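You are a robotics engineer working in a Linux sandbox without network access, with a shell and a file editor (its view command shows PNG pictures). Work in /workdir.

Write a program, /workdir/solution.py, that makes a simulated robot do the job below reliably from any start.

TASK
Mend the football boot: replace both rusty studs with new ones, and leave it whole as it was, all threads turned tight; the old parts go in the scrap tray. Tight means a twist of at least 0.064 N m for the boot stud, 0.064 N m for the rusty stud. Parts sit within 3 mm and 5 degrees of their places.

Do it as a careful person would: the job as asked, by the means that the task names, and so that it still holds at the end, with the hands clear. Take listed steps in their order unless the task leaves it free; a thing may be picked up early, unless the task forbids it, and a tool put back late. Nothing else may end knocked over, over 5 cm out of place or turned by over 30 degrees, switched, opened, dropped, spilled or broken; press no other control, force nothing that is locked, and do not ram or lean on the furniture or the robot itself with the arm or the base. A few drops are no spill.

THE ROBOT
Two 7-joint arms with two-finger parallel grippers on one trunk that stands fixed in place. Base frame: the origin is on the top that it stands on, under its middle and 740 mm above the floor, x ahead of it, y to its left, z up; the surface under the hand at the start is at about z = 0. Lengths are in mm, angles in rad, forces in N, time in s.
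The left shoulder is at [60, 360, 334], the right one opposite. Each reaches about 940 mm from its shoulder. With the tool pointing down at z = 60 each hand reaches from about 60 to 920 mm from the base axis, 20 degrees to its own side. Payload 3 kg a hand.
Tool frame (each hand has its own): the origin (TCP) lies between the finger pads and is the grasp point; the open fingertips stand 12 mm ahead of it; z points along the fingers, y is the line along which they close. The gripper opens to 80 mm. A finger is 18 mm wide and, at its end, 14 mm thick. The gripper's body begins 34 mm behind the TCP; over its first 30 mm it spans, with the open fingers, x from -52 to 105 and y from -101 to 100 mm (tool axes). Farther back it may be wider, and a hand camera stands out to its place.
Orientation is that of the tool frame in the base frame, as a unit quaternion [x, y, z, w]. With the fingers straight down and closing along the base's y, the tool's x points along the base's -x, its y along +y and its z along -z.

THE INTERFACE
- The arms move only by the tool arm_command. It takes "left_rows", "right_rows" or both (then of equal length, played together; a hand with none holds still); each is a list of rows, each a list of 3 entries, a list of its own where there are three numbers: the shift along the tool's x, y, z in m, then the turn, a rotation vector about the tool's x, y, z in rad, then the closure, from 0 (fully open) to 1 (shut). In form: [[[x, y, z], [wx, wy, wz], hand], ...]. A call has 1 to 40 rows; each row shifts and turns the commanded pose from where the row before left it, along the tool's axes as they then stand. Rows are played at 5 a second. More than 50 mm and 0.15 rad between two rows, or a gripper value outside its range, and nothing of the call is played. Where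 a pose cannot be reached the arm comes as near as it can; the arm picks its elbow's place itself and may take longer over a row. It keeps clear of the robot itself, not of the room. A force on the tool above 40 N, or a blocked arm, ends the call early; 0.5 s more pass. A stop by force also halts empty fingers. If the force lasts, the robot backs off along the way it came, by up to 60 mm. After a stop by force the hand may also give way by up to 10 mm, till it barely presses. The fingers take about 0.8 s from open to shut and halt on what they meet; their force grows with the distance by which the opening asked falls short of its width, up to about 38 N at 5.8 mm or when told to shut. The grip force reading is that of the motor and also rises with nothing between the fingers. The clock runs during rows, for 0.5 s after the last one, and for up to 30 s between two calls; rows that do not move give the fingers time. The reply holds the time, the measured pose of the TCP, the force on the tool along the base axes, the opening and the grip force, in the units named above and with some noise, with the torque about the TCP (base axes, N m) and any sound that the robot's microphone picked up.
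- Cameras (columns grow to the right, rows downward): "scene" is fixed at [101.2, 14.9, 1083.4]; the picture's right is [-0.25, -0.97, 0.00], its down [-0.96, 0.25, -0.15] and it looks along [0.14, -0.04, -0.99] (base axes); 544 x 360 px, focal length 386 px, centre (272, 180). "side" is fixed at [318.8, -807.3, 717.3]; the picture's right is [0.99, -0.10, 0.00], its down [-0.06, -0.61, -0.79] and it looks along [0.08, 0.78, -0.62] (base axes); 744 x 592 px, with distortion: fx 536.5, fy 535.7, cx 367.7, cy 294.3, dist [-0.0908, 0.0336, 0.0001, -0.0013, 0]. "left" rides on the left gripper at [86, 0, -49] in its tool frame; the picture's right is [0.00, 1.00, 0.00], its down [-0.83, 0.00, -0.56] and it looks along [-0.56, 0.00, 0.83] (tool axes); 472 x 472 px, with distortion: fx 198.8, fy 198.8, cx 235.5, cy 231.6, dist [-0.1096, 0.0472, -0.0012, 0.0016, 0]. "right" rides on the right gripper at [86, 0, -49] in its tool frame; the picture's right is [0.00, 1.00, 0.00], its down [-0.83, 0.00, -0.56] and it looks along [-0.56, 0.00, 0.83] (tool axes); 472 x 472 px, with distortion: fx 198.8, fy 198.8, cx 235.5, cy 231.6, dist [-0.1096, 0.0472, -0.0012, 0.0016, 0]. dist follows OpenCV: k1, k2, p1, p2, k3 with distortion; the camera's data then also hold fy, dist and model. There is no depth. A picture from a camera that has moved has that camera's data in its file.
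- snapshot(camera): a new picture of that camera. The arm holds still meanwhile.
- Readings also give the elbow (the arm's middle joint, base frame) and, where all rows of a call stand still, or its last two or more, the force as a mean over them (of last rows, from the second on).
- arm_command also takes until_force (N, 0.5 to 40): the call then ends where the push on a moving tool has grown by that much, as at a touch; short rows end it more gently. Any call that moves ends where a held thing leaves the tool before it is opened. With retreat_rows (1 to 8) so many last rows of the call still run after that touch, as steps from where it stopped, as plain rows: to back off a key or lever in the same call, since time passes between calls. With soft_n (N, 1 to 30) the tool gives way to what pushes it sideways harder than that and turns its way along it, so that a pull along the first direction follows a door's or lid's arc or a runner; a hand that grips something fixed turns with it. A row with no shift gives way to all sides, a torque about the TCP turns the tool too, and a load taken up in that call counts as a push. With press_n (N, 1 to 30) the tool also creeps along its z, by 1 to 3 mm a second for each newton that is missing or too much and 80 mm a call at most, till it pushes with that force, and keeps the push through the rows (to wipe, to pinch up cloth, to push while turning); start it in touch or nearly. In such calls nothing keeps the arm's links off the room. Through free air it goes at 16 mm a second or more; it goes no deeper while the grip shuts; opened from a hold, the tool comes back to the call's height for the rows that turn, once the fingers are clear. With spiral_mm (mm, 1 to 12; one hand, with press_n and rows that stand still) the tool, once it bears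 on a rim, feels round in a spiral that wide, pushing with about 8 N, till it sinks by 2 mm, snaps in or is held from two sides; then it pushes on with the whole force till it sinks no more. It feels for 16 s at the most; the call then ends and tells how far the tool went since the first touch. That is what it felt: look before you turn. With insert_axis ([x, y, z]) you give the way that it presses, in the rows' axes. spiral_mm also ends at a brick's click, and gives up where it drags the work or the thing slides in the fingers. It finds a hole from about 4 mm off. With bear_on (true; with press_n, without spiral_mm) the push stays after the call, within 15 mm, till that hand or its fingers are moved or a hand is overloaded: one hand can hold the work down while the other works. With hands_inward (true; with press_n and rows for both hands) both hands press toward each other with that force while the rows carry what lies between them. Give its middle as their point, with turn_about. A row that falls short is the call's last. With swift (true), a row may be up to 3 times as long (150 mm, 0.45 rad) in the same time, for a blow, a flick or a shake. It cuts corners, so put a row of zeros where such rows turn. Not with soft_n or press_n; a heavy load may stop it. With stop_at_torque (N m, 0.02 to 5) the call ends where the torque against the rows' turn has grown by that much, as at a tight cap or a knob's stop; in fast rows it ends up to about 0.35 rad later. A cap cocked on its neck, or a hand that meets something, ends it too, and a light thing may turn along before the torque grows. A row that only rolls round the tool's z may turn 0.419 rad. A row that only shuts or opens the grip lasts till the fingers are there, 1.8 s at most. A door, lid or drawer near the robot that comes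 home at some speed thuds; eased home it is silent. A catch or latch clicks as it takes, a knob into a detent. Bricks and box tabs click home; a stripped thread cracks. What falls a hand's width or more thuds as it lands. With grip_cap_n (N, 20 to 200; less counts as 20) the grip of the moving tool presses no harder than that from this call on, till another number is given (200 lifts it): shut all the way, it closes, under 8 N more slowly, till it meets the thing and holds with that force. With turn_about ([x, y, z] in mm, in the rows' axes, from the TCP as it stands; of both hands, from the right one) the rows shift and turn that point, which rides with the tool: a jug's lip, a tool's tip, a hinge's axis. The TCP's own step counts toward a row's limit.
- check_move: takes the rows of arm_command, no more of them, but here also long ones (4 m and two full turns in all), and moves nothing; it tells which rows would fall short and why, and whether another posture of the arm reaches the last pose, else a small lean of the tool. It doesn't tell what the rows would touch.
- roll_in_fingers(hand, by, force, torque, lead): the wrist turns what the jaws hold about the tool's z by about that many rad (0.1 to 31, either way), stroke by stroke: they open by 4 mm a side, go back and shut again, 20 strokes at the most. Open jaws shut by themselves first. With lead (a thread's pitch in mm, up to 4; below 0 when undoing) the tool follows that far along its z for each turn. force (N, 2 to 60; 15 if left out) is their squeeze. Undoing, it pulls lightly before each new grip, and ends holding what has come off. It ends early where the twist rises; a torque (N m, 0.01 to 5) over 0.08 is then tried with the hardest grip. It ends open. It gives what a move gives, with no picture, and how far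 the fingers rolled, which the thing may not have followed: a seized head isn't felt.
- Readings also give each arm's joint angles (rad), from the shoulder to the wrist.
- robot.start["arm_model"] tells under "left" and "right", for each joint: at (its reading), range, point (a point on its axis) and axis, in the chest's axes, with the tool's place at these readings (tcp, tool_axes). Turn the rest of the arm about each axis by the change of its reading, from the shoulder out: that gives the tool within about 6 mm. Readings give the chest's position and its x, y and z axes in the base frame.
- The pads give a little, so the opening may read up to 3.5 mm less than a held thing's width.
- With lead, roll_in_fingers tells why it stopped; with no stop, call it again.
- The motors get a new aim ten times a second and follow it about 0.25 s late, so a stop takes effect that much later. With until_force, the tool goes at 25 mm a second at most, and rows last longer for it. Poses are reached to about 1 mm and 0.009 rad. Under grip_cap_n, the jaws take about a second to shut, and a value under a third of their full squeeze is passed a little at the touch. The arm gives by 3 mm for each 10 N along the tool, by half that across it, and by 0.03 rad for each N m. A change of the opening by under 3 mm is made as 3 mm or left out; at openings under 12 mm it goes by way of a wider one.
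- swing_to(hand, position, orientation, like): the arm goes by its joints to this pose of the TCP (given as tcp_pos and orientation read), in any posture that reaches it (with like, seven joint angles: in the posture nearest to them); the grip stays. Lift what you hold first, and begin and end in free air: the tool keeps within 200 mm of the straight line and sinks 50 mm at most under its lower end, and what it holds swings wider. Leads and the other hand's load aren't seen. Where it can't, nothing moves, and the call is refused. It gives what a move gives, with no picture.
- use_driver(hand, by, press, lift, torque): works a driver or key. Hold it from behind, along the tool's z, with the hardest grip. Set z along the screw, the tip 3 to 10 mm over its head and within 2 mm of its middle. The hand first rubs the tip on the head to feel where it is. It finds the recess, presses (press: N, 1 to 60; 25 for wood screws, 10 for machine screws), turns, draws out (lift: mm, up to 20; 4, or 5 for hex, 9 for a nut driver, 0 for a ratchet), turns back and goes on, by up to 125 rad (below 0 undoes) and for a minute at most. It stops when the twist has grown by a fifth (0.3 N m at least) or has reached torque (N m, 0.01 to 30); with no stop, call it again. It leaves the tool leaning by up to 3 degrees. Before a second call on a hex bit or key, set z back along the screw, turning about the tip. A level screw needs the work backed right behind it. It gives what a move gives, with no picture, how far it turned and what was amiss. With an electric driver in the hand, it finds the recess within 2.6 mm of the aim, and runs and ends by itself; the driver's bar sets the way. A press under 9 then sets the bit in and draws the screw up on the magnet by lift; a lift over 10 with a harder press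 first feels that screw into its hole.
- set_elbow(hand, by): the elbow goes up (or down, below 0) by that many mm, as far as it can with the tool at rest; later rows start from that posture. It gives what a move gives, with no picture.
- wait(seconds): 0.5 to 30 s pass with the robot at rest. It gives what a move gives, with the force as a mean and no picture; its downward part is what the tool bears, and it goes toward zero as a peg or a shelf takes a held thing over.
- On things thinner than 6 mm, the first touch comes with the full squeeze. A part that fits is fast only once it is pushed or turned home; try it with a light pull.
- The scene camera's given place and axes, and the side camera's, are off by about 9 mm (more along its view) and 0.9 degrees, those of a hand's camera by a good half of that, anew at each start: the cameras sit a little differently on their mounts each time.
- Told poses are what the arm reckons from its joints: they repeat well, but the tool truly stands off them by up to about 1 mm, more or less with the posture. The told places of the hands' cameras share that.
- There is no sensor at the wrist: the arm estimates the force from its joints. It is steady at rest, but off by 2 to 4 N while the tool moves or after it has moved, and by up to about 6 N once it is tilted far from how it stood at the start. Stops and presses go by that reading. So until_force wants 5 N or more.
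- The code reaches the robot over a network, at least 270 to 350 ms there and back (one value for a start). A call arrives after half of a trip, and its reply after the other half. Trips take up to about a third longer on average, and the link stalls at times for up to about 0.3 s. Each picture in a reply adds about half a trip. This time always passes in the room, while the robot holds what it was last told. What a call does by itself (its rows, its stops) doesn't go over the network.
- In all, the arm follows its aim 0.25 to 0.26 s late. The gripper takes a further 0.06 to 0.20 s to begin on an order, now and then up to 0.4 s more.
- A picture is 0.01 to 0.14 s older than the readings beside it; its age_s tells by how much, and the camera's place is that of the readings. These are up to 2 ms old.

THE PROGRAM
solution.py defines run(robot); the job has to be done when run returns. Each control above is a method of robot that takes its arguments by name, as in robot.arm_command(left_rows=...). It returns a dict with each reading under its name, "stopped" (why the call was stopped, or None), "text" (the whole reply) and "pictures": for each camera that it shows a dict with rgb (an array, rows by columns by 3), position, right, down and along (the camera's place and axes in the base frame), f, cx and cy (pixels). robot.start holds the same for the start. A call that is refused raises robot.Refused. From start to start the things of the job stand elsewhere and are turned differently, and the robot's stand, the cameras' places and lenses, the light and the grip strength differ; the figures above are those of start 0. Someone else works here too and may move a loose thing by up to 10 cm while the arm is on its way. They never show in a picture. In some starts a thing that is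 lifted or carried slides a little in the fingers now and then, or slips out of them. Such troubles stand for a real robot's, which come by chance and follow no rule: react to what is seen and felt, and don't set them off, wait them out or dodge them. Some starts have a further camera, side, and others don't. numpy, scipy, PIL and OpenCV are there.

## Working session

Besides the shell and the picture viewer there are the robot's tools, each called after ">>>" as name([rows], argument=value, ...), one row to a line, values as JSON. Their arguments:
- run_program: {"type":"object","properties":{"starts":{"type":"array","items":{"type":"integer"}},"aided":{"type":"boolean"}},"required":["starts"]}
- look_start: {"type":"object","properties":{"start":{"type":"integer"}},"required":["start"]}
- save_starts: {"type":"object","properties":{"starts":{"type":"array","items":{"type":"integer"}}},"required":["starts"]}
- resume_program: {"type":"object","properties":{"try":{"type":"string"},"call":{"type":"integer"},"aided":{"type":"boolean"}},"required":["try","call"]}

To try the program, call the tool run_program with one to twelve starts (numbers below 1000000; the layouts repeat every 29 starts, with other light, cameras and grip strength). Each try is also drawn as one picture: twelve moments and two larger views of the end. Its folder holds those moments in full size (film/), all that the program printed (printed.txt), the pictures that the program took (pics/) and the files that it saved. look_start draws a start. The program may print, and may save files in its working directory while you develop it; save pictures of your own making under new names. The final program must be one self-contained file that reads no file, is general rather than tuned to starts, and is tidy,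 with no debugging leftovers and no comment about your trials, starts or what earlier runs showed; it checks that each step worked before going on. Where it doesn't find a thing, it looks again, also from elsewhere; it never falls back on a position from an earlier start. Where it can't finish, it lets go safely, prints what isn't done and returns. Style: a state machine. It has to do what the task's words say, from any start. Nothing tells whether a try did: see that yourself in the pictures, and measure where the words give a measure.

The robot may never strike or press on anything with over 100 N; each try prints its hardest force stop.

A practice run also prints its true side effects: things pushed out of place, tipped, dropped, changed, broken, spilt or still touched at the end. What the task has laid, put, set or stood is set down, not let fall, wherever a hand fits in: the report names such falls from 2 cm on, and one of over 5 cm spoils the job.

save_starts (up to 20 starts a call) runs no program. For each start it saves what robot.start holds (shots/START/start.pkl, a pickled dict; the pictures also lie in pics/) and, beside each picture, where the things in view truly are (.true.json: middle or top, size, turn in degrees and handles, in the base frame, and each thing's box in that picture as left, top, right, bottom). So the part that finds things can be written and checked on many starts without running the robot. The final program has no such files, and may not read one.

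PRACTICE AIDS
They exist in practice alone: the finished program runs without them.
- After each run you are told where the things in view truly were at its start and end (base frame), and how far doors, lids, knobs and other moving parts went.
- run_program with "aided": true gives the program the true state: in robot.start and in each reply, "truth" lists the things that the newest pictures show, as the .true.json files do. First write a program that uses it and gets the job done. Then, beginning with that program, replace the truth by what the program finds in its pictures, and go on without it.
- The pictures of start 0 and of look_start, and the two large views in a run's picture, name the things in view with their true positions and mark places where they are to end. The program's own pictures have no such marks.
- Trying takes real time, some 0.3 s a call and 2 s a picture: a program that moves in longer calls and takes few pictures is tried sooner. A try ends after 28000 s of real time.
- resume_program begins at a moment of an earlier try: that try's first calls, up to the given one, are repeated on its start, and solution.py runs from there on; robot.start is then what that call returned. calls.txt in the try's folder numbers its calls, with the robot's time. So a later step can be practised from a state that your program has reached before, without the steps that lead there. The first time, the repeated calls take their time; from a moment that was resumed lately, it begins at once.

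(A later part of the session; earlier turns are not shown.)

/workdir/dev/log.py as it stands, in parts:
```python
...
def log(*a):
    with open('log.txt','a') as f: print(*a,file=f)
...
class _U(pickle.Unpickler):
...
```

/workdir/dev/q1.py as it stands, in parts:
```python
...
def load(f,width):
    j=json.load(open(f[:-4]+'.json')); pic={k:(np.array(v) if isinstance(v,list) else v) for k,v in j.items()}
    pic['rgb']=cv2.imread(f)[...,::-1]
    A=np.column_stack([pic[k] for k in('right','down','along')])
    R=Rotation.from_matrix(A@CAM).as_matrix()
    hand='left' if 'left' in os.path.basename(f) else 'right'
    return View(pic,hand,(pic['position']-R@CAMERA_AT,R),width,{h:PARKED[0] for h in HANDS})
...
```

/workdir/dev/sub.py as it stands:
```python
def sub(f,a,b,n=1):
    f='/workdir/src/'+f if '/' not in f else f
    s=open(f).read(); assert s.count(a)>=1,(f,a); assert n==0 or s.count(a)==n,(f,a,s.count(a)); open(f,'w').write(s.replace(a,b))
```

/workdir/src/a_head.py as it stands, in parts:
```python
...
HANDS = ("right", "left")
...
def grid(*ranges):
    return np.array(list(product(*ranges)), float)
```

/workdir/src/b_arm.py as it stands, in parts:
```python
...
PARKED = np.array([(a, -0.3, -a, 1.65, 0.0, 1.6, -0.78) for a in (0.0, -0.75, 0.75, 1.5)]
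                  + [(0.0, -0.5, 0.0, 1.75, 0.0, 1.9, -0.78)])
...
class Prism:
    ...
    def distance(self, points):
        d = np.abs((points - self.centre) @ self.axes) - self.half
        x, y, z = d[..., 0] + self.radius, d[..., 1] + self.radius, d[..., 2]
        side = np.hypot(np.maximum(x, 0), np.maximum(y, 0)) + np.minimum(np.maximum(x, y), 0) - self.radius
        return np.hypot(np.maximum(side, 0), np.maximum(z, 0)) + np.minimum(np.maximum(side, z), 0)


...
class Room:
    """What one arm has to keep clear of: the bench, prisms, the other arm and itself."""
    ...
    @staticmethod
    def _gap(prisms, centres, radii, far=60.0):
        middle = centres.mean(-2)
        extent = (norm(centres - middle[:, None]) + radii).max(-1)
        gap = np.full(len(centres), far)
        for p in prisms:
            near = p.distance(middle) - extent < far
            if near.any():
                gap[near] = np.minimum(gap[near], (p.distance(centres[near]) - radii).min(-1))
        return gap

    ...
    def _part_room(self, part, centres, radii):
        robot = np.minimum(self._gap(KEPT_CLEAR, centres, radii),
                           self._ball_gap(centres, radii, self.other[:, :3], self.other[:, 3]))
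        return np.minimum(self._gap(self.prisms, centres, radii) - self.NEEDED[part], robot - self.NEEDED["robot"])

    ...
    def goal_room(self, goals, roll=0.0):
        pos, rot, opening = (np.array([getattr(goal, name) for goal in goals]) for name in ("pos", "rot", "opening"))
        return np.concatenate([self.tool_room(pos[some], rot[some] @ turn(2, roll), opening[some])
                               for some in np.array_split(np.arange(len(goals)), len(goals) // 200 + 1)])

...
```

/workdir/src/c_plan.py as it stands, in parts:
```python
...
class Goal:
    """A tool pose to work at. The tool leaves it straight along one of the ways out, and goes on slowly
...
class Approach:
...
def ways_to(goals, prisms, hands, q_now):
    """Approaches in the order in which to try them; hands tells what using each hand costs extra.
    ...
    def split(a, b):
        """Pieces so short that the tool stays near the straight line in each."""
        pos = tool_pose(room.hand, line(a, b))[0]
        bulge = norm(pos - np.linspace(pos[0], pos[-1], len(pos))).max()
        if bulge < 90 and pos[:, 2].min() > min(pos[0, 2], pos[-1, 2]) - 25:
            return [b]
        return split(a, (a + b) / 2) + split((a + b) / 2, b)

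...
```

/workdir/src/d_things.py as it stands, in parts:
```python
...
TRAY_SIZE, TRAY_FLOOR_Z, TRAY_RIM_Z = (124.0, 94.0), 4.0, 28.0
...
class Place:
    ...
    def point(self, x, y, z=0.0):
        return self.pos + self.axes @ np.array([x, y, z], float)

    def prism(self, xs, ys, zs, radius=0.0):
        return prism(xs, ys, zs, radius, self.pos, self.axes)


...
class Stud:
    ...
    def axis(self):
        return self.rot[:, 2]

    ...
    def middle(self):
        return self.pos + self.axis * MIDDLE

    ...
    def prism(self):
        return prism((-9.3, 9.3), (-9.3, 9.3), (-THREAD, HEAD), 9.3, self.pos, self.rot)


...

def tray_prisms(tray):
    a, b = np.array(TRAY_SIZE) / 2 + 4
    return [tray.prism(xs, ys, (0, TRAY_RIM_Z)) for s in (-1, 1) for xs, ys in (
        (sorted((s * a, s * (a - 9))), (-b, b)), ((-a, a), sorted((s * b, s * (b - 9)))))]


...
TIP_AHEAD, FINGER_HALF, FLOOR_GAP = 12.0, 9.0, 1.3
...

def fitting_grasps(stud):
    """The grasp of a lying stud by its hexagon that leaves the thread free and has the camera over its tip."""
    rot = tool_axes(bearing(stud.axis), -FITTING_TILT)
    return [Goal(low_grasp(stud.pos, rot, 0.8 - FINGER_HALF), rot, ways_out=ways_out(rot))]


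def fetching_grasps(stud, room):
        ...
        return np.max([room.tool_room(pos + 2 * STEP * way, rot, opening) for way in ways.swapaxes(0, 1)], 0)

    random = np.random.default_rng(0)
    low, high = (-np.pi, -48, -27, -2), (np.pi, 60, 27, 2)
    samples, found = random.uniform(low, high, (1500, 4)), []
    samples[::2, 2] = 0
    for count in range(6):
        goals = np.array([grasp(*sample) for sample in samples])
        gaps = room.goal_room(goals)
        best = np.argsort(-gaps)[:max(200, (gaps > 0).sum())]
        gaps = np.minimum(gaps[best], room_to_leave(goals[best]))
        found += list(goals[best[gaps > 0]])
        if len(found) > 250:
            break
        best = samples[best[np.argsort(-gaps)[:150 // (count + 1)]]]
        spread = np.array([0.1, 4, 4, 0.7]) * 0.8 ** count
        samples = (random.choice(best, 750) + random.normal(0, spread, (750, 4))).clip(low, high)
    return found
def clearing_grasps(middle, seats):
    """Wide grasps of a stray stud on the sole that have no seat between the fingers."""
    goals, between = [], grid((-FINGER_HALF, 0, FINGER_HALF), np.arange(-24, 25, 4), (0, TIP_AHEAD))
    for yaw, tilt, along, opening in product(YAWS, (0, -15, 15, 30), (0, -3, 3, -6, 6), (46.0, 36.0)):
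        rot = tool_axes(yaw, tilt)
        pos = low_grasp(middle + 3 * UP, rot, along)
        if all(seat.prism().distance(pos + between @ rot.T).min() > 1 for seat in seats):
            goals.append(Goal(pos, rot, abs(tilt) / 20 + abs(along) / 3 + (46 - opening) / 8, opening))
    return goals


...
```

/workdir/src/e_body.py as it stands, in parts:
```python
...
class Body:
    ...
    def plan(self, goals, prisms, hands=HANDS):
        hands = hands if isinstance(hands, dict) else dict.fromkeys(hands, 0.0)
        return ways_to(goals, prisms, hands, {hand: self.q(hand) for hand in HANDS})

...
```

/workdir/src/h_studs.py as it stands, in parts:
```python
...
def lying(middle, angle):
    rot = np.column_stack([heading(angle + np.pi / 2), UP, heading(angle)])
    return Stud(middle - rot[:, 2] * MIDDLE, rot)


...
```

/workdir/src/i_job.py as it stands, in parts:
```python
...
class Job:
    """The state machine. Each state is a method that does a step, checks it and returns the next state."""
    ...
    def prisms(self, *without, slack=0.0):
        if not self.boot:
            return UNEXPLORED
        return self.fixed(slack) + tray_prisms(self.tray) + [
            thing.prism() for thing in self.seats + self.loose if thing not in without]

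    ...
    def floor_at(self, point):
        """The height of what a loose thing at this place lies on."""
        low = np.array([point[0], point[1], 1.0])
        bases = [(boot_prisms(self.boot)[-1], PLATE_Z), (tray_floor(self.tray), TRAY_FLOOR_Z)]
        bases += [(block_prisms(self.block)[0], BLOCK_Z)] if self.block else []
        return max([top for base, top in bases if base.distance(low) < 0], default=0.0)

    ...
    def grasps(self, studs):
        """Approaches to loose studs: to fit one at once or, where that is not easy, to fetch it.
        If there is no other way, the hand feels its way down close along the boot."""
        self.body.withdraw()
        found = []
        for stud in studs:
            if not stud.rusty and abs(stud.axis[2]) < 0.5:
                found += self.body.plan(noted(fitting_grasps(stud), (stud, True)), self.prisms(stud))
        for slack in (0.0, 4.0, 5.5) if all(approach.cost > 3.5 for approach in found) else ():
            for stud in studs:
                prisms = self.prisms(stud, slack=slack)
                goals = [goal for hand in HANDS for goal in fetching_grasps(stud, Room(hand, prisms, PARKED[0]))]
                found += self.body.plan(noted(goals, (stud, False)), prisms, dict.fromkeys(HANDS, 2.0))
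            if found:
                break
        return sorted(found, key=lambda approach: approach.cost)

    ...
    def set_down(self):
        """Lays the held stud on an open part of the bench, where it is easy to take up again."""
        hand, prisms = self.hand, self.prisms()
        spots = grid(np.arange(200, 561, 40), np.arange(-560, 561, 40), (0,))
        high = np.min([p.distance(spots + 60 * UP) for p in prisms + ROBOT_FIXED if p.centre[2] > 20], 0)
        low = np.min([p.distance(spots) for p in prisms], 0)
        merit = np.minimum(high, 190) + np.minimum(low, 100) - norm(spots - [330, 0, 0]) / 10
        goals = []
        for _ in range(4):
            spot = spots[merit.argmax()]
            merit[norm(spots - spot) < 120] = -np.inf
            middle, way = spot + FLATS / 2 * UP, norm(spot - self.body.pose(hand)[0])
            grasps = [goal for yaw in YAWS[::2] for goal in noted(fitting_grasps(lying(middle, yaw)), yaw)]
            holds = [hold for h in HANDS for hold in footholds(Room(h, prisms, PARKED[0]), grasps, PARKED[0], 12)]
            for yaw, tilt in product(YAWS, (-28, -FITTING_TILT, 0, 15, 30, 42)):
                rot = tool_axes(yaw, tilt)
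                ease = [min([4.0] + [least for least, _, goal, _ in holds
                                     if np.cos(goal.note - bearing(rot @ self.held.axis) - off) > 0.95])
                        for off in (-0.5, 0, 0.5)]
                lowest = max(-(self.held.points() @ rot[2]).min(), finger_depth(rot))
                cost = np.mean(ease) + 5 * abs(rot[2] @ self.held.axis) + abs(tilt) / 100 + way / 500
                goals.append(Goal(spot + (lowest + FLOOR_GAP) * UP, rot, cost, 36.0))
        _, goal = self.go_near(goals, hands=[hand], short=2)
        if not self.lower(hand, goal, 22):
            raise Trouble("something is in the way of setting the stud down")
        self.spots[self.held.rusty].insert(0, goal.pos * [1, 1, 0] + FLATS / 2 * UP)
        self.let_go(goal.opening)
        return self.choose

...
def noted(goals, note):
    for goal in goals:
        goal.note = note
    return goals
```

```bash
cd /workdir; cp -r src src_bak8; cat > tmp/e.py <<'EOF'
exec(open('/workdir/dev/sub.py').read())
sub('d_things.py','''def fitting_grasps(stud):''','''def room_between(goals, prisms):
    """For each grasp, how far the prisms stay from the space through which the fingers shut."""
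    space = grid((-FINGER_HALF, 0, FINGER_HALF), np.linspace(-0.5, 0.5, 17), (0, TIP_AHEAD))
    return Room.gap(prisms, np.array([goal.pos + (space * [1, goal.opening, 1]) @ goal.rot.T for goal in goals]), 0)


def fitting_grasps(stud):''')
s=open('src/b_arm.py').read().replace('def _gap(','def gap(').replace('self._gap(','self.gap('); open('src/b_arm.py','w').write(s)
sub('d_things.py','''        gaps = room.goal_room(goals)
''','''        gaps = np.minimum(room.goal_room(goals), room_between(goals, room.prisms))
''')
sub('d_things.py','''    goals, between = [], grid((-FINGER_HALF, 0, FINGER_HALF), np.arange(-24, 25, 4), (0, TIP_AHEAD))
''','''    goals = []
''')
sub('d_things.py','''        if all(seat.prism().distance(pos + between @ rot.T).min() > 1 for seat in seats):
            goals.append(Goal(pos, rot, abs(tilt) / 20 + abs(along) / 3 + (46 - opening) / 8, opening))
    return goals
''','''        goals.append(Goal(pos, rot, abs(tilt) / 20 + abs(along) / 3 + (46 - opening) / 8, opening))
    return [goal for goal, gap in zip(goals, room_between(goals, [seat.prism() for seat in seats])) if gap > 1]
''')
sub('d_things.py','''def tray_prisms(tray):
    a, b = np.array(TRAY_SIZE) / 2 + 4
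    return [tray.prism(xs, ys, (0, TRAY_RIM_Z)) for s in (-1, 1) for xs, ys in (
        (sorted((s * a, s * (a - 9))), (-b, b)), ((-a, a), sorted((s * b, s * (b - 9)))))]
''','''def tray_prisms(tray, slack=0.0):
    """The tray's walls, which are drawn generously and lose some of the slack on the outside."""
    thick = 9 - 0.7 * slack
    a, b = np.array(TRAY_SIZE) / 2 - 5 + thick
    return [tray.prism(xs, ys, (0, TRAY_RIM_Z)) for s in (-1, 1) for xs, ys in (
        (sorted((s * a, s * (a - thick))), (-b, b)), ((-a, a), sorted((s * b, s * (b - thick)))))]
''')
sub('i_job.py','tray_prisms(self.tray) + [','tray_prisms(self.tray, slack) + [')
sub('i_job.py','''            if not stud.rusty and abs(stud.axis[2]) < 0.5:
                found += self.body.plan(noted(fitting_grasps(stud), (stud, True)), self.prisms(stud))
''','''            goals, prisms = noted(fitting_grasps(stud), (stud, True)), self.prisms(stud)
            if not stud.rusty and abs(stud.axis[2]) < 0.5 and room_between(goals, prisms).min() > 0:
                found += self.body.plan(goals, prisms)
''') 
sub('i_job.py','''        for stud in studs:
            goals, prisms = noted(fitting_grasps(stud), (stud, True)), self.prisms(stud)
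            if not stud.rusty and abs(stud.axis[2]) < 0.5 and room_between(goals, prisms).min() > 0:
''','''        for stud in [stud for stud in studs if not stud.rusty and abs(stud.axis[2]) < 0.5]:
            goals, prisms = noted(fitting_grasps(stud), (stud, True)), self.prisms(stud)
            if room_between(goals, prisms).min() > 0:
''')
sub('i_job.py','''        If there is no other way, the hand feels its way down close along the boot."""''','''        If there is no other way, the hand feels its way down close along the boot or the tray."""''')
EOF
python3 tmp/e.py; awk 'length>120' src/*.py; grep -n "self.gap(\|^ *self._ball_gap" src/b_arm.py; cat > tmp/g1.py <<'EOF'
import sys,glob,os,types
exec(''.join(open(f).read() for f in sorted(glob.glob('/workdir/%s/[a-y]_*.py'%sys.argv[1])))+open('/workdir/dev/log.py').read())
def jobat(d,state='pick'):
    for f in sorted(glob.glob(d+'/j*.pkl'),key=lambda f:int(f.split('/j')[-1][:-4])):
        a,b,s=_U(open(f,'rb')).load()
        if s==state: break
    job=Job.__new__(Job); job.__dict__.update(a)
    job.body=types.SimpleNamespace(withdraw=lambda:0,plan=lambda goals,prisms,hands=HANDS:ways_to(goals,prisms,hands if isinstance(hands,dict) else dict.fromkeys(hands,0.),{h:PARKED[0] for h in HANDS}))
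    return job
def show(name,job,st):
    job.loose=[st]; t0=time.time(); A=job.grasps([st])
    print(name,st.middle.round(),len(A),*(['c%.1f'%A[0].cost,A[0].room.hand[0],'fit' if A[0].goal.note[1] else 'fetch','o%.0f'%A[0].goal.opening,'end%.2f'%abs(A[0].goal.rot[:,1]@st.axis),'off',((A[0].goal.pos-st.middle)@A[0].goal.rot).round()] if A else []),'%.0fs'%(time.time()-t0),flush=True)
for d,m,yaw in (('054_start119',(186,-232,8),66),('054_start122',(247,81,20),53),('054_start150',(125,-35,8),-9),('054_start150',(138,-112,8),34),('054_start129',(141,-76,8),-10),('054_start95',(119,-114,8),96),('054_start102',(177,-94,8),-152)):
    show(d,jobat('runs/'+d),lying(np.array(m,float),np.radians(yaw-90)))
job=jobat('runs/054_start150'); show('tray case',job,lying(np.array([183,215,8.]),np.arctan2(.9,-.5)))
if sys.argv[1]=='src':
    job=jobat('runs/054_start102')
    for x,y,a in ((0,54,0),(0,56,0),(0,59,90),(0,59,-90),(69,0,90),(0,35,0),(48,33,45)):
        p=job.tray.point(x,y,8); p[2]+=job.floor_at(p); show('by tray %d %d %d'%(x,y,a),job,lying(p,job.tray.yaw+np.radians(a)))
EOF
(OMP_NUM_THREADS=1 timeout 560 python3 tmp/g1.py src_bak8 > tmp/o1.txt 2>&1 &) ; OMP_NUM_THREADS=1 timeout 560 python3 tmp/g1.py src > tmp/o2.txt 2>&1; cat tmp/o1.txt; echo; cat tmp/o2.txt
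```

```text
192:        robot = np.minimum(self.gap(KEPT_CLEAR, centres, radii),
193:                           self._ball_gap(centres, radii, self.other[:, :3], self.other[:, 3]))
194:        return np.minimum(self.gap(self.prisms, centres, radii) - self.NEEDED[part], robot - self.NEEDED["robot"])
215:            self._ball_gap(hand, hand_radii, links[:, COLUMN], radii[COLUMN]),
216:            self._ball_gap(links[:, -8:], radii[-8:], links[:, COLUMN], radii[COLUMN]),
217:            self._ball_gap(hand[:, :-5], hand_radii[:-5], links[:, FOREARM], radii[FOREARM])])
054_start119 [ 186. -232.    8.] 3 c11.4 l fetch o79 end0.54 off [ 1. 26. -6.] 18s
054_start122 [247.  81.  20.] 6 c11.0 r fetch o38 end0.86 off [ 3. -1. -9.] 11s
054_start150 [125. -35.   8.] 26 c7.9 l fetch o38 end0.88 off [-1.  3. -6.] 23s
054_start150 [ 138. -112.    8.] 14 c5.9 l fetch o36 end0.93 off [-2.  0. -7.] 15s
054_start129 [141. -76.   8.] 6 c6.6 l fetch o34 end0.21 off [ 4.  2. -7.] 51s
054_start95 [ 119. -114.    8.] 6 c4.0 l fetch o29 end0.04 off [ 1. -0. -6.] 10s
054_start102 [177. -94.   8.] 3 c3.0 l fetch o28 end0.00 off [-2.  0. -7.] 3s
tray case [183. 215.   8.] 8 c6.5 r fetch o35 end0.84 off [ 0.  1. -5.] 9s

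054_start119 [ 186. -232.    8.] 3 c11.4 l fetch o79 end0.54 off [ 1. 26. -6.] 19s
054_start122 [247.  81.  20.] 6 c11.4 r fetch o37 end0.84 off [ 3. -1. -9.] 14s
054_start150 [125. -35.   8.] 26 c7.9 l fetch o38 end0.88 off [-1.  3. -6.] 23s
054_start150 [ 138. -112.    8.] 14 c5.9 l fetch o36 end0.93 off [-2.  0. -7.] 16s
054_start129 [141. -76.   8.] 6 c6.6 l fetch o34 end0.21 off [ 4.  2. -7.] 53s
054_start95 [ 119. -114.    8.] 6 c4.0 l fetch o29 end0.04 off [ 1. -0. -6.] 10s
054_start102 [177. -94.   8.] 3 c3.0 l fetch o28 end0.00 off [-2.  0. -7.] 3s
tray case [183. 215.   8.] 6 c6.5 r fetch o35 end0.84 off [ 0.  1. -5.] 8s
by tray 0 54 0 [271. 339.   8.] 0 12s
by tray 0 56 0 [269. 339.   8.] 0 12s
by tray 0 59 90 [266. 340.   8.] 6 c8.9 r fetch o70 end0.01 off [ -1. -23.  -6.] 12s
by tray 0 59 -90 [266. 340.   8.] 6 c8.1 r fetch o43 end0.00 off [-1. -8. -6.] 13s
by tray 69 0 90 [331. 403.   8.] 0 11s
by tray 0 35 0 [290. 338.  12.] 0 13s
by tray 48 33 45 [296. 385.  12.] 0 12s
```

```bash
cd /workdir; ls; ls src tmp dev; wc -l src/*.py; ls runs | tail -5
```

```text
dev
pics
runs
shots
solution.py
src
src_bak1
src_bak2
src_bak3
src_bak4
src_bak5
src_bak6
src_bak7
src_bak8
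start0
tmp
dev:
L.sh
S.sh
b.sh
base.py
drun.py
e1.py
e10.py
e11.py
e12.py
e13.py
e14.py
e15.py
e2.py
e3.py
e4.py
e5.py
e6.py
e7.py
e8.py
e9.py
env.py
kin.py
l0.py
layouts.py
log.py
mont.py
p1.py
p2.py
p3.py
p4.py
p5.py
p6.py
p7.py
q1.py
q2.py
rebuild.py
rect.py
res.sh
res2.sh
stage1.py
stage2.py
sub.py
truth.py
util.py

src:
a_head.py
b_arm.py
c_plan.py
d_things.py
e_body.py
f_view.py
g_find.py
h_studs.py
i_job.py
z_run.py

tmp:
A.pkl
a.png
b1.py
c1.py
c2.py
c3.py
c4.py
cur_slide.py
d1.py
d2.py
e.py
f0.txt
f1.txt
f2.txt
fa.txt
fb.txt
feas.py
feas2.py
final_v1.py
final_v2.py
g1.py
hard.py
held.pkl
j.pkl
k1.py
l.png
l3.py
l3b.py
l3c.py
l3d.py
l3e.py
l3f.py
l3g.py
l3h.py
l3i.py
l3j.py
m.png
m1.png
m2.png
m3.png
mk.py
mk2.py
mounts.pkl
new_slide.py
o.png
o1.txt
o2.txt
r1.py
r2.py
r3.py
resume.py
s1.py
s2.py
s3.py
s4.py
s5.py
s6.py
s7.py
s8.py
s9.py
soleD.pkl
t.py
t1.py
t2.py
t3.py
t4.py
t5.py
t6.py
t7.py
tab.py
v1.py
v2.py
v3.py
v4.py
v5.py
   65 src/a_head.py
  229 src/b_arm.py
  209 src/c_plan.py
  244 src/d_things.py
  191 src/e_body.py
  122 src/f_view.py
   98 src/g_find.py
  208 src/h_studs.py
  501 src/i_job.py
   19 src/z_run.py
 1886 total
054_start119
054_start122
054_start129
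054_start150
054_start95
```

```bash
cd /workdir; cat src/a_head.py src/b_arm.py src/c_plan.py
```

```text
"""Mend a football boot: the rusty studs go into the scrap tray, new ones are screwed in.

Lengths are in mm, angles in rad unless a name says degrees, all in the base frame.
A pose is a pair (position, 3 x 3 matrix whose columns are the axes).
"""
from dataclasses import dataclass, field
from itertools import product

import cv2
import numpy as np
from scipy import ndimage, optimize
from scipy.spatial.transform import Rotation

HANDS = ("right", "left")
UP = np.array([0.0, 0.0, 1.0])
STILL = ((0, 0, 0), (0, 0, 0))


class Trouble(Exception):
    """A step did not work out."""


class NoWay(Trouble):
    """No hand can get to a place."""


# ---------------------------------------------------------------- geometry

def norm(v):
    return np.linalg.norm(v, axis=-1)


def unit(v):
    v = np.asarray(v, float)
    return v / norm(v)[..., None]


def heading(angle):
    return np.array([np.cos(angle), np.sin(angle), 0.0])


def bearing(v):
    return np.arctan2(v[1], v[0])


def turn(axis, angle):
    """Rotation matrices about the x (0), y (1) or z (2) axis."""
    i, j = (axis + 1) % 3, (axis + 2) % 3
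    m = np.zeros(np.shape(angle) + (3, 3))
    m[..., axis, axis] = 1
    m[..., i, i] = m[..., j, j] = np.cos(angle)
    m[..., j, i] = np.sin(angle)
    m[..., i, j] = -np.sin(angle)
    return m


def tool_axes(yaw, tilt_deg=0.0, lean_deg=0.0):
    """Fingers down with the camera toward yaw; a tilt lifts the camera, a lean lifts a finger."""
    return turn(2, yaw) @ turn(0, np.radians(lean_deg)) @ turn(1, -np.radians(tilt_deg)) @ np.diag([1.0, -1.0, -1.0])


def grid(*ranges):
    return np.array(list(product(*ranges)), float)


# ---------------------------------------------------------------- the arms
# The left arm is the mirror image of the right one, with the same joint readings.

MIRROR = {"right": np.array([1.0, 1.0, 1.0]), "left": np.array([1.0, -1.0, 1.0])}
SHOULDER = np.array([60.0, -360.0, 334.0])
TO_ELBOW, TO_WRIST, TO_TCP = np.array([[82.5, 0, 316], [-82.5, 0, 384], [-88, 0, 207]])
JOINT_LOW = np.array([-2.862, -1.727, -2.862, 0.105, -2.862, -0.575, -3.647])
JOINT_HIGH = np.array([2.862, 1.727, 2.862, 3.036, 2.862, 3.124, 2.076])
# Resting postures, high over the bench; they differ in where the bulges of the shoulder point.
PARKED = np.array([(a, -0.3, -a, 1.65, 0.0, 1.6, -0.78) for a in (0.0, -0.75, 0.75, 1.5)]
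                  + [(0.0, -0.5, 0.0, 1.75, 0.0, 1.9, -0.78)])

# Balls that cover the links: link, centre in the link's frame, radius.
LINK_BALLS = np.array([
    (0, 0, -80, 0, 58), (0, 0, -30, 0, 60), (0, 0, -10, -60, 60), (0, 0, 0, -110, 60), (0, 0, 0, -170, 58),
    (1, 0, 30, 0, 60), (1, 0, 80, 0, 58), (1, 0, 20, 60, 62), (1, 0, 0, 115, 62), (1, 0, 0, 170, 60),
    (2, 0, 0, 216, 60), (2, 25, 15, 265, 58), (2, 80, 65, 316, 56), (2, 80, 20, 316, 56),
    (3, 0, -20, 0, 56), (3, 0, -65, 0, 56), (3, -55, -15, 50, 58), (3, -80, 0, 100, 60),
    (4, 0, 0, -225, 60), (4, 0, 45, -180, 52), (4, 0, 75, -140, 38), (4, 0, 85, -100, 38),
    (4, 0, 90, -55, 42), (4, 0, 80, 0, 52), (4, 0, 50, 0, 55),
    (5, 0, 0, 0, 56), (5, -45, 0, -5, 55), (5, -88, 0, -35, 50), (5, -88, 0, 12, 48)], float)
COLUMN, FOREARM, MOVING, OUTER = slice(0, 10), slice(16, 22), slice(7, None), slice(10, None)


def other_hand(hand):
    return HANDS[1 - HANDS.index(hand)]


def link_frames(q):
    """Origins and axes of the right arm's seven links; the last one is the tool."""
    q = np.asarray(q, float)
    pos, rot = np.broadcast_to(SHOULDER, q.shape[:-1] + (3,)), np.eye(3)
    origins, axes = [], []
    for j, step in enumerate((None, None, None, TO_ELBOW, TO_WRIST, None, TO_TCP)):
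        if step is not None:
            pos = pos + rot @ step
        rot = rot @ turn(1 if j % 2 else 2, q[..., j])
        origins.append(pos)
        axes.append(rot)
    return np.stack(origins, -2), np.stack(axes, -3)


def mirrored(hand, pos, rot):
    m = MIRROR[hand]
    return pos * m, rot * m[:, None] * m


def tool_pose(hand, q):
    origins, axes = link_frames(q)
    return mirrored(hand, origins[..., 6, :], axes[..., 6, :, :])


def link_balls(hand, q):
    origins, axes = link_frames(q)
    link = LINK_BALLS[:, 0].astype(int)
    centres = origins[..., link, :] + np.einsum("...nij,nj->...ni", axes[..., link, :, :], LINK_BALLS[:, 1:4])
    return centres * MIRROR[hand]


def postures(hand, pos, rot, count=48):
    """All joint angles that give this tool pose, for a range of angles of the last joint."""
    pos, rot = mirrored(hand, pos, rot)
    q7 = np.linspace(JOINT_LOW[6], JOINT_HIGH[6], count)
    rot6 = rot @ turn(2, -q7)
    span = pos - rot6 @ TO_TCP - SHOULDER
    a, b = norm(TO_ELBOW), norm(TO_WRIST)
    found = []
    with np.errstate(invalid="ignore"):
        q4 = np.arccos((norm(span) ** 2 - a * a - b * b) / (2 * a * b)) + np.arccos(TO_ELBOW @ TO_WRIST / (a * b))
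        span4 = turn(1, -q4) @ TO_ELBOW + TO_WRIST
        span6 = np.einsum("nji,nj->ni", rot6, span)
        for wrist, shoulder in product((1, -1), repeat=2):
            q6 = np.arctan2(-span6[:, 0], span6[:, 2]) + wrist * np.arccos(span4[:, 2] / norm(span6[:, ::2]))
            span5 = np.einsum("nij,nj->ni", turn(1, q6), span6) * np.sign(span4[:, :1])
            q5 = np.arctan2(-span5[:, 1], span5[:, 0])
            rot3 = rot6 @ turn(1, -q6) @ turn(2, -q5) @ turn(1, -q4)
            q1 = np.arctan2(shoulder * rot3[:, 1, 2], shoulder * rot3[:, 0, 2])
            q2 = shoulder * np.arccos(np.clip(rot3[:, 2, 2], -1, 1))
            q3 = np.arctan2(shoulder * rot3[:, 2, 1], -shoulder * rot3[:, 2, 0])
            found.append(np.stack([q1, q2, q3, q4, q5, (q6 + 1.5) % (2 * np.pi) - 1.5, q7], -1))
    q = np.concatenate(found)
    return q[joint_room(q) > 0]


def joint_room(q):
    return np.minimum(q - JOINT_LOW, JOINT_HIGH - q).min(-1)


def follow(hand, q, pos, rot):
    """The postures that the postures q pass into when the tool moves to a pose near by, and the miss."""
    pos, rot = mirrored(hand, pos, rot)
    for _ in range(4):
        origins, axes = link_frames(q)
        hinge = np.stack([axes[:, j, :, 1 if j % 2 else 2] for j in range(7)], 1)
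        jacobian = np.concatenate([np.cross(hinge, origins[:, 6:] - origins), 300 * hinge], 2)
        twist = Rotation.from_matrix(rot @ axes[:, 6].transpose(0, 2, 1)).as_rotvec()
        miss = np.concatenate([pos - origins[:, 6], 300 * twist], 1)
        normal = jacobian.transpose(0, 2, 1) @ jacobian + 25 * np.eye(6)
        q = q + (jacobian @ np.linalg.solve(normal, miss[..., None]))[..., 0]
    return q, norm(miss)


def balls(points, radius):
    return np.column_stack([points, np.full(len(points), float(radius))])


# Balls (x, y, z, radius) that cover the shut fingers and the rest of the hand, in the tool frame.
FINGER_BALLS = np.vstack([
    balls(grid((-8, 0, 8), (-13, -7, -1, 1, 7, 13), (11, 2, -6)), 1),
    *[balls(grid((-4, 4), (-y, y), (z,)), 7) for y, z in ((11, -12), (16, -21), (20, -30))]])
HAND_BALLS = np.vstack([
    balls(grid((-10, 10), np.linspace(-90, 90, 11), (-46,)), 12),
    balls([(side * (14 - abs(y) / 15), y, z) for side, y, z in grid((-1, 1), np.linspace(-88, 88, 9), (-68, -97))], 16),
    balls(grid((-46,), (-13, 0, 13), (-52, -65, -78)), 6.5),
    balls(np.array([(x, y, z) for y in (-9, 9) for x, z in ((82, -65), (94, -55), (106, -69), (93, -79))]), 5),
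    [(93, 0, -67, 14), (65, 0, -80, 8), (45, 0, -88, 8), (0, 0, -130, 46), (0, 0, -165, 46),
     (0, -62, -138, 32), (0, 70, -118, 12), (0, 96, -112, 14)]])


# ---------------------------------------------------------------- obstacles

@dataclass
class Prism:
    """A box whose edges along its own z axis are rounded."""
    centre: np.ndarray
    half: tuple
    radius: float = 0.0
    axes: np.ndarray = field(default_factory=lambda: np.eye(3))

    def distance(self, points):
        d = np.abs((points - self.centre) @ self.axes) - self.half
        x, y, z = d[..., 0] + self.radius, d[..., 1] + self.radius, d[..., 2]
        side = np.hypot(np.maximum(x, 0), np.maximum(y, 0)) + np.minimum(np.maximum(x, y), 0) - self.radius
        return np.hypot(np.maximum(side, 0), np.maximum(z, 0)) + np.minimum(np.maximum(side, z), 0)


def prism(xs, ys, zs, radius=0.0, at=(0, 0, 0), axes=np.eye(3)):
    """The prism between these limits, in a frame with origin at and these axes."""
    limits = np.array([xs, ys, zs], float)
    return Prism(at + axes @ limits.mean(1), tuple(np.diff(limits)[:, 0] / 2), radius, axes)


def post(at, radius, top):
    return prism((-radius, radius), (-radius, radius), (0, top), radius, at=np.array([at[0], at[1], 0]))


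ROBOT_FIXED = [
    post((0, 0), 50, 48), post((0, 0), 38, 95), prism((-100, 64), (-21, 21), (95, 101), 4),
    prism((-21, 21), (-20, 20), (0, 1000), 15, at=np.array([-10, 0, 104]), axes=turn(1, -0.18)),
    *[part for y in (-360, 360) for part in (
        prism((-75, 128), (y - 68, y + 68), (0, 70), 60), prism((-75, 120), (y - 60, y + 60), (0, 145), 58),
        prism((-95, 135), (y - 97, y + 97), (0, 22), 45))]]
# The robot by itself keeps well away from the feet of its arms.
KEPT_CLEAR = ROBOT_FIXED + [post(SHOULDER * MIRROR[hand], *size) for hand in HANDS for size in ((97, 135), (84, 165))]


class Room:
    """What one arm has to keep clear of: the bench, prisms, the other arm and itself."""
    NEEDED = {"fingers": 1.0, "hand": 3.0, "arm": 14.0, "robot": 10.0}

    def __init__(self, hand, prisms, other_q):
        self.hand, self.prisms, self.other_q = hand, prisms, other_q
        other = other_hand(hand)
        pos, rot = tool_pose(other, other_q)
        tool = np.array([(0, y, -60, 55) for y in (-60, 0, 60)] + [(0, y, 0, 35) for y in (-35, 35)]
                        + [(85, 0, -67, 30), (0, 0, -140, 70)], float)
        self.other = np.vstack([np.column_stack([link_balls(other, other_q), LINK_BALLS[:, 4]]),
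                                np.column_stack([pos + tool[:, :3] @ rot.T, tool[:, 3]])])

    @staticmethod
    def gap(prisms, centres, radii, far=60.0):
        middle = centres.mean(-2)
        extent = (norm(centres - middle[:, None]) + radii).max(-1)
        gap = np.full(len(centres), far)
        for p in prisms:
            near = p.distance(middle) - extent < far
            if near.any():
                gap[near] = np.minimum(gap[near], (p.distance(centres[near]) - radii).min(-1))
        return gap

    @staticmethod
    def _ball_gap(centres, radii, others, other_radii):
        square = ((centres ** 2).sum(-1)[..., None] + (others ** 2).sum(-1)[..., None, :]
                  - 2 * centres @ others.swapaxes(-1, -2))
        return (np.sqrt(np.maximum(square, 0)) - radii[:, None] - other_radii).min((-1, -2))

    def _placed(self, shape, pos, rot, opening=0.0):
        spread = np.reshape(opening, (-1, 1, 1)) / 2 * np.sign(shape[:, :3]) * [0, 1, 0]
        return pos[:, None] + ((shape[:, :3] + spread) * MIRROR[self.hand]) @ rot.swapaxes(-1, -2), shape[:, 3]

    def _part_room(self, part, centres, radii):
        robot = np.minimum(self.gap(KEPT_CLEAR, centres, radii),
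                           self._ball_gap(centres, radii, self.other[:, :3], self.other[:, 3]))
        return np.minimum(self.gap(self.prisms, centres, radii) - self.NEEDED[part], robot - self.NEEDED["robot"])

    def tool_room(self, pos, rot, opening):
        """Clearance beyond what is needed, for many tool poses. The bench top counts only where it is too near."""
        room = np.full(len(pos), np.inf)
        for part, shape, spread in (("fingers", FINGER_BALLS, opening), ("hand", HAND_BALLS, 0.0)):
            centres, radii = self._placed(shape, pos, rot, spread)
            above = (centres[..., 2] - radii).min(-1) - self.NEEDED[part]
            room = np.minimum.reduce([room, np.where(above < 0, above, np.inf), self._part_room(part, centres, radii)])
        return room

    def goal_room(self, goals, roll=0.0):
        pos, rot, opening = (np.array([getattr(goal, name) for goal in goals]) for name in ("pos", "rot", "opening"))
        return np.concatenate([self.tool_room(pos[some], rot[some] @ turn(2, roll), opening[some])
                               for some in np.array_split(np.arange(len(goals)), len(goals) // 200 + 1)])

    def arm_room(self, q):
        """Clearance of the links beyond what is needed, for many postures."""
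        links, radii = link_balls(self.hand, q), LINK_BALLS[:, 4]
        hand, hand_radii = self._placed(HAND_BALLS, *tool_pose(self.hand, q))
        own = np.minimum.reduce([
            self._ball_gap(hand, hand_radii, links[:, COLUMN], radii[COLUMN]),
            self._ball_gap(links[:, -8:], radii[-8:], links[:, COLUMN], radii[COLUMN]),
            self._ball_gap(hand[:, :-5], hand_radii[:-5], links[:, FOREARM], radii[FOREARM])])
        above = (links[:, MOVING, 2] - radii[MOVING]).min(-1) - self.NEEDED["arm"]
        return np.minimum.reduce([own - self.NEEDED["robot"], above,
                                  self._part_room("arm", links[:, MOVING], radii[MOVING])])

    def air(self, q, opening):
        """How freely these postures may be passed through at speed."""
        pos, rot = tool_pose(self.hand, q)
        hand, radii = self._placed(np.vstack([FINGER_BALLS, HAND_BALLS]), pos, rot)
        above = (hand[..., 2] - radii).min(-1) - 15
        return np.minimum.reduce([self.tool_room(pos, rot, opening), above, self.arm_room(q) + 12])


# ---------------------------------------------------------------- planning

FREE_AIR, CARRYING_Z = 20.0, 210.0
STEP = 12.0
STEPS = STEP * unit([d for d in grid((-1, 0, 1), (-1, 0, 1), (0, 1, 2)) if d.any() and tuple(d) != (0, 0, 2)])


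@dataclass
class Goal:
    """A tool pose to work at. The tool leaves it straight along one of the ways out, and goes on slowly
    for the standoff at least. Sweep is how far the work there rolls the hand."""
    pos: np.ndarray
    rot: np.ndarray
    cost: float = 0.0
    opening: float = 30.0
    ways_out: tuple = (UP,)
    standoff: float = 48.0
    sweep: float = 0.0
    note: object = None


@dataclass
class Approach:
    """A path of tool poses from free air to a goal, and the posture in which to begin it."""
    room: Room
    goal: Goal
    path: list
    q: np.ndarray
    cost: float


def shortage(room, wanted):
    """A cost that grows as the room shrinks, and is infinite where there is none."""
    return np.where(room < 0, np.inf, 3 * np.clip(1 - room / wanted, 0, None) ** 2)


def strain(room, q):
    return shortage(room.arm_room(q), 35) + 1.3 * shortage(joint_room(q) - 0.05, 0.3)


def escape(room, goal, q, breadth=6):
    """Steps from the goal into free air by the roomiest way; None if there is none."""
    ways = [(0.0, 0.0, [(goal.pos, goal.rot)], q, way_out) for way_out in goal.ways_out]
    for count in range(28):
        options = []
        for spent, worst, path, q, last in ways:
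            pos, rot = path[-1]
            gone = norm(pos - goal.pos)
            if gone > goal.standoff - 1 and room.air(q[None], goal.opening)[0] > FREE_AIR + max(22 - count, 3):
                return Approach(room, goal, path[::-1], q, worst + 0.02 * count)
            moves = [(STEP * last, rot, 0.0)]
            if count > 1:
                moves += [(STEP * last, turn(axis, angle) @ rot, 0.12) for axis in range(3) for angle in (-0.07, 0.07)]
                moves += [(step, rot, 0.2 * (1 - step @ last / STEP)) for step in STEPS]
            options += [(spent + effort + 0.5 * (1 - step[2] / STEP), worst, path, q, step, pos + step, turned)
                        for step, turned, effort in moves if norm(pos + step - goal.pos) > gone + 3]
        if not options:
            break
        spent, worst, paths, qs, steps, places, rots = zip(*options)
        qs, miss = follow(room.hand, np.array(qs), np.array(places), np.array(rots))
        cost = shortage(room.tool_room(np.array(places), np.array(rots), goal.opening), 20) + strain(room, qs)
        cost[miss > 1] = np.inf
        ways = []
        for i in np.argsort(cost + spent):
            wanted = np.isfinite(cost[i]) and len(ways) < breadth
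            if wanted and all(np.abs(qs[i] - way[3]).max() > 0.02 for way in ways):
                ways.append((spent[i] + cost[i], max(worst[i], cost[i]), paths[i] + [(places[i], rots[i])], qs[i],
                             unit(steps[i])))
    return None


def over_sweep(cost_at, sweep):
    """The worst cost while the hand rolls to both sides. It can make do with the inner half of the sweep."""
    shares = np.linspace(-1, 1, 9) if sweep else [0.0]
    return np.max([np.minimum(cost_at(share * sweep), np.inf if abs(share) <= 0.5 else 4.5) for share in shares], 0)


def footholds(room, goals, q_now, count):
    """The most promising goals that this arm can stand at, as (least cost, own cost, goal, posture)."""
    tight = over_sweep(lambda roll: shortage(room.goal_room(goals, roll), 20), goals[0].sweep)
    found = []
    for i in np.argsort(tight + [goal.cost for goal in goals])[:600]:
        if len(found) >= count or not np.isfinite(tight[i]):
            break
        q = postures(room.hand, goals[i].pos, goals[i].rot)
        q = q[joint_room(q) > 0.06]
        if len(q):
            own = goals[i].cost + 0.25 * np.abs(q[:, 2]) + 0.4 * q[:, 4] ** 2 + 0.1 * np.abs(q - q_now).max(-1)
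            least = own + tight[i] + over_sweep(lambda roll: strain(room, q + roll * np.eye(7)[6]), goals[i].sweep)
            best = least.argmin()
            if np.isfinite(least[best]):
                found.append((least[best], own[best], goals[i], q[best]))
    return found


def approaches(rooms, goals, q_now, count=3):
    """The best few ways to any of the goals; rooms holds (room, extra cost), q_now each hand's posture."""
    holds = [(least + extra, own + extra, room, goal, q) for room, extra in rooms
             for least, own, goal, q in footholds(room, goals, q_now[room.hand], 40)]
    found = []
    for tried, (least, own, room, goal, q) in enumerate(sorted(holds, key=lambda hold: hold[0])):
        if tried > 40 or len(found) >= count and (least > found[0].cost - 0.3 or tried > 12):
            break
        approach = escape(room, goal, q)
        if approach and route(room, q_now[room.hand], approach.q, goal.opening):
            approach.cost = max(least, approach.cost + own)
            found = sorted(found + [approach], key=lambda a: a.cost)
    return found


def rests(hand, prisms):
    """The resting postures that have room, or else the one that has most."""
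    air = Room(hand, prisms, PARKED[0]).air(PARKED, 30.0)
    return PARKED[air >= min(air.max(), FREE_AIR + 10)]


def ways_to(goals, prisms, hands, q_now):
    """Approaches in the order in which to try them; hands tells what using each hand costs extra.
    The idle arm rests in whichever posture leaves most room."""
    if not goals:
        return []
    rooms = [[Room(hand, prisms, q) for q in rests(other_hand(hand), prisms)] for hand in hands]
    found = approaches([(each[0], hands[each[0].hand]) for each in rooms], goals, q_now)
    if not found or found[0].cost > 4:
        found += approaches([(room, hands[room.hand] + 0.3) for each in rooms for room in each[1:]], goals, q_now)
    return sorted(found, key=lambda approach: approach.cost)


def line(a, b):
    return np.linspace(a, b, int(np.abs(b - a).max() / 0.06) + 3)


def low_and_short(room, path, opening):
    """Bends a path of postures so that the tool goes low and by a short way, at no cost in room."""
    def effort(parts):
        q = np.linspace(parts[:, :-1], parts[:, 1:], 7, axis=2).reshape(len(parts), -1, 7)
        pos = tool_pose(room.hand, q.reshape(-1, 7))[0].reshape(len(parts), -1, 3)
        way = norm(np.diff(pos, axis=1)) + 40 * norm(np.diff(q, axis=1))
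        return (way * (1 + np.clip(pos[:, 1:, 2] - CARRYING_Z, 0, None) / 100)).sum(-1)

    def lack(part):
        q = np.vstack([line(*part[:2]), line(*part[1:])])
        wanted = np.min([air + 30 * np.abs(q - end).max(-1) for end, air in ends], 0).clip(None, FREE_AIR + 15)
        return (wanted - room.air(q, opening)).max(initial=0)

    ends = [(q, room.air(q[None], opening)[0] - 3) for q in (path[0], path[-1])]
    path, random = np.array(path), np.random.default_rng(0)
    while len(path) < min(1 + norm(path[-1] - path[0]) / 0.4, 5):
        longest = norm(np.diff(path, axis=0)).argmax()
        path = np.insert(path, longest + 1, path[longest:longest + 2].mean(0), 0)
    for i in list(range(1, len(path) - 1)) * 30:
        parts = np.repeat(path[None, i - 1:i + 2], 60, 0)
        changes = (random.uniform(0.03, 0.25, (59, 1)) * random.normal(size=(59, 7))
                   + random.uniform(0, 0.3, (59, 1)) * (parts[0, ::2].mean(0) - path[i]))
        parts[1:, 1] = (path[i] + changes).clip(JOINT_LOW + 0.12, JOINT_HIGH - 0.12)
        efforts, allowed = effort(parts), lack(parts[0])
        better = [best for best in np.argsort(efforts)[[0, 1, 3, 6]] if efforts[best] < efforts[0]]
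        path[i] = next((parts[best, 1] for best in better if lack(parts[best]) <= allowed), path[i])
    return list(path)


def route(room, q_from, q_to, opening, carrying=False):
    """Postures to pass through, joined by straight lines of the joints in free air; None if there are none."""
    def advance(a, b):
        """How far the line from a to b runs in free air."""
        q = line(a, b)
        free = room.air(q, opening) >= np.minimum(FREE_AIR, leeway + 30 * np.abs(q - q_from).max(-1))
        return b if free.all() else q[max(free.argmin() - 2, 0)]

    def grow(tree, aim):
        path = min(tree, key=lambda path: norm(path[-1] - aim))
        end = advance(path[-1], aim)
        if norm(end - path[-1]) > 0.05:
            tree.append(path + [end])
        return path + [end]

    def detour():
        """Grows trees of paths from both ends, toward random postures and toward each other, till they meet."""
        random, trees = np.random.default_rng(0), ([[q_from]], [[q_to]])
        for count in range(200):
            shares = random.dirichlet((0.5, 0.5, 0.4), 7)
            aim = (shares * np.array([q_from, q_to, PARKED[0]]).T).sum(-1) + random.normal(0, 0.1 + count / 400, 7)
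            path = grow(trees[count % 2], aim.clip(JOINT_LOW + 0.12, JOINT_HIGH - 0.12))
            other = grow(trees[1 - count % 2], path[-1])
            if other[-1] is path[-1]:
                return (path + other[-2::-1])[::1 - count % 2 * 2]
        return None

    def shortened(path):
        for far in range(len(path) - 1, 0, -1):
            if far == 1 or advance(path[0], path[far]) is path[far]:
                return [path[far]] + shortened(path[far:])
        return []

    def split(a, b):
        """Pieces so short that the tool stays near the straight line in each."""
        pos = tool_pose(room.hand, line(a, b))[0]
        bulge = norm(pos - np.linspace(pos[0], pos[-1], len(pos))).max()
        if bulge < 90 and pos[:, 2].min() > min(pos[0, 2], pos[-1, 2]) - 25:
            return [b]
        return split(a, (a + b) / 2) + split((a + b) / 2, b)

    leeway = room.air(q_from[None], opening)[0] - 3
    vias = [q_to] if advance(q_from, q_to) is q_to else shortened(detour() or [])
    if vias and carrying:
        vias = low_and_short(room, [q_from] + vias, opening)[1:]
    return [q for a, b in zip([q_from] + vias, vias) for q in split(a, b)] or None
```

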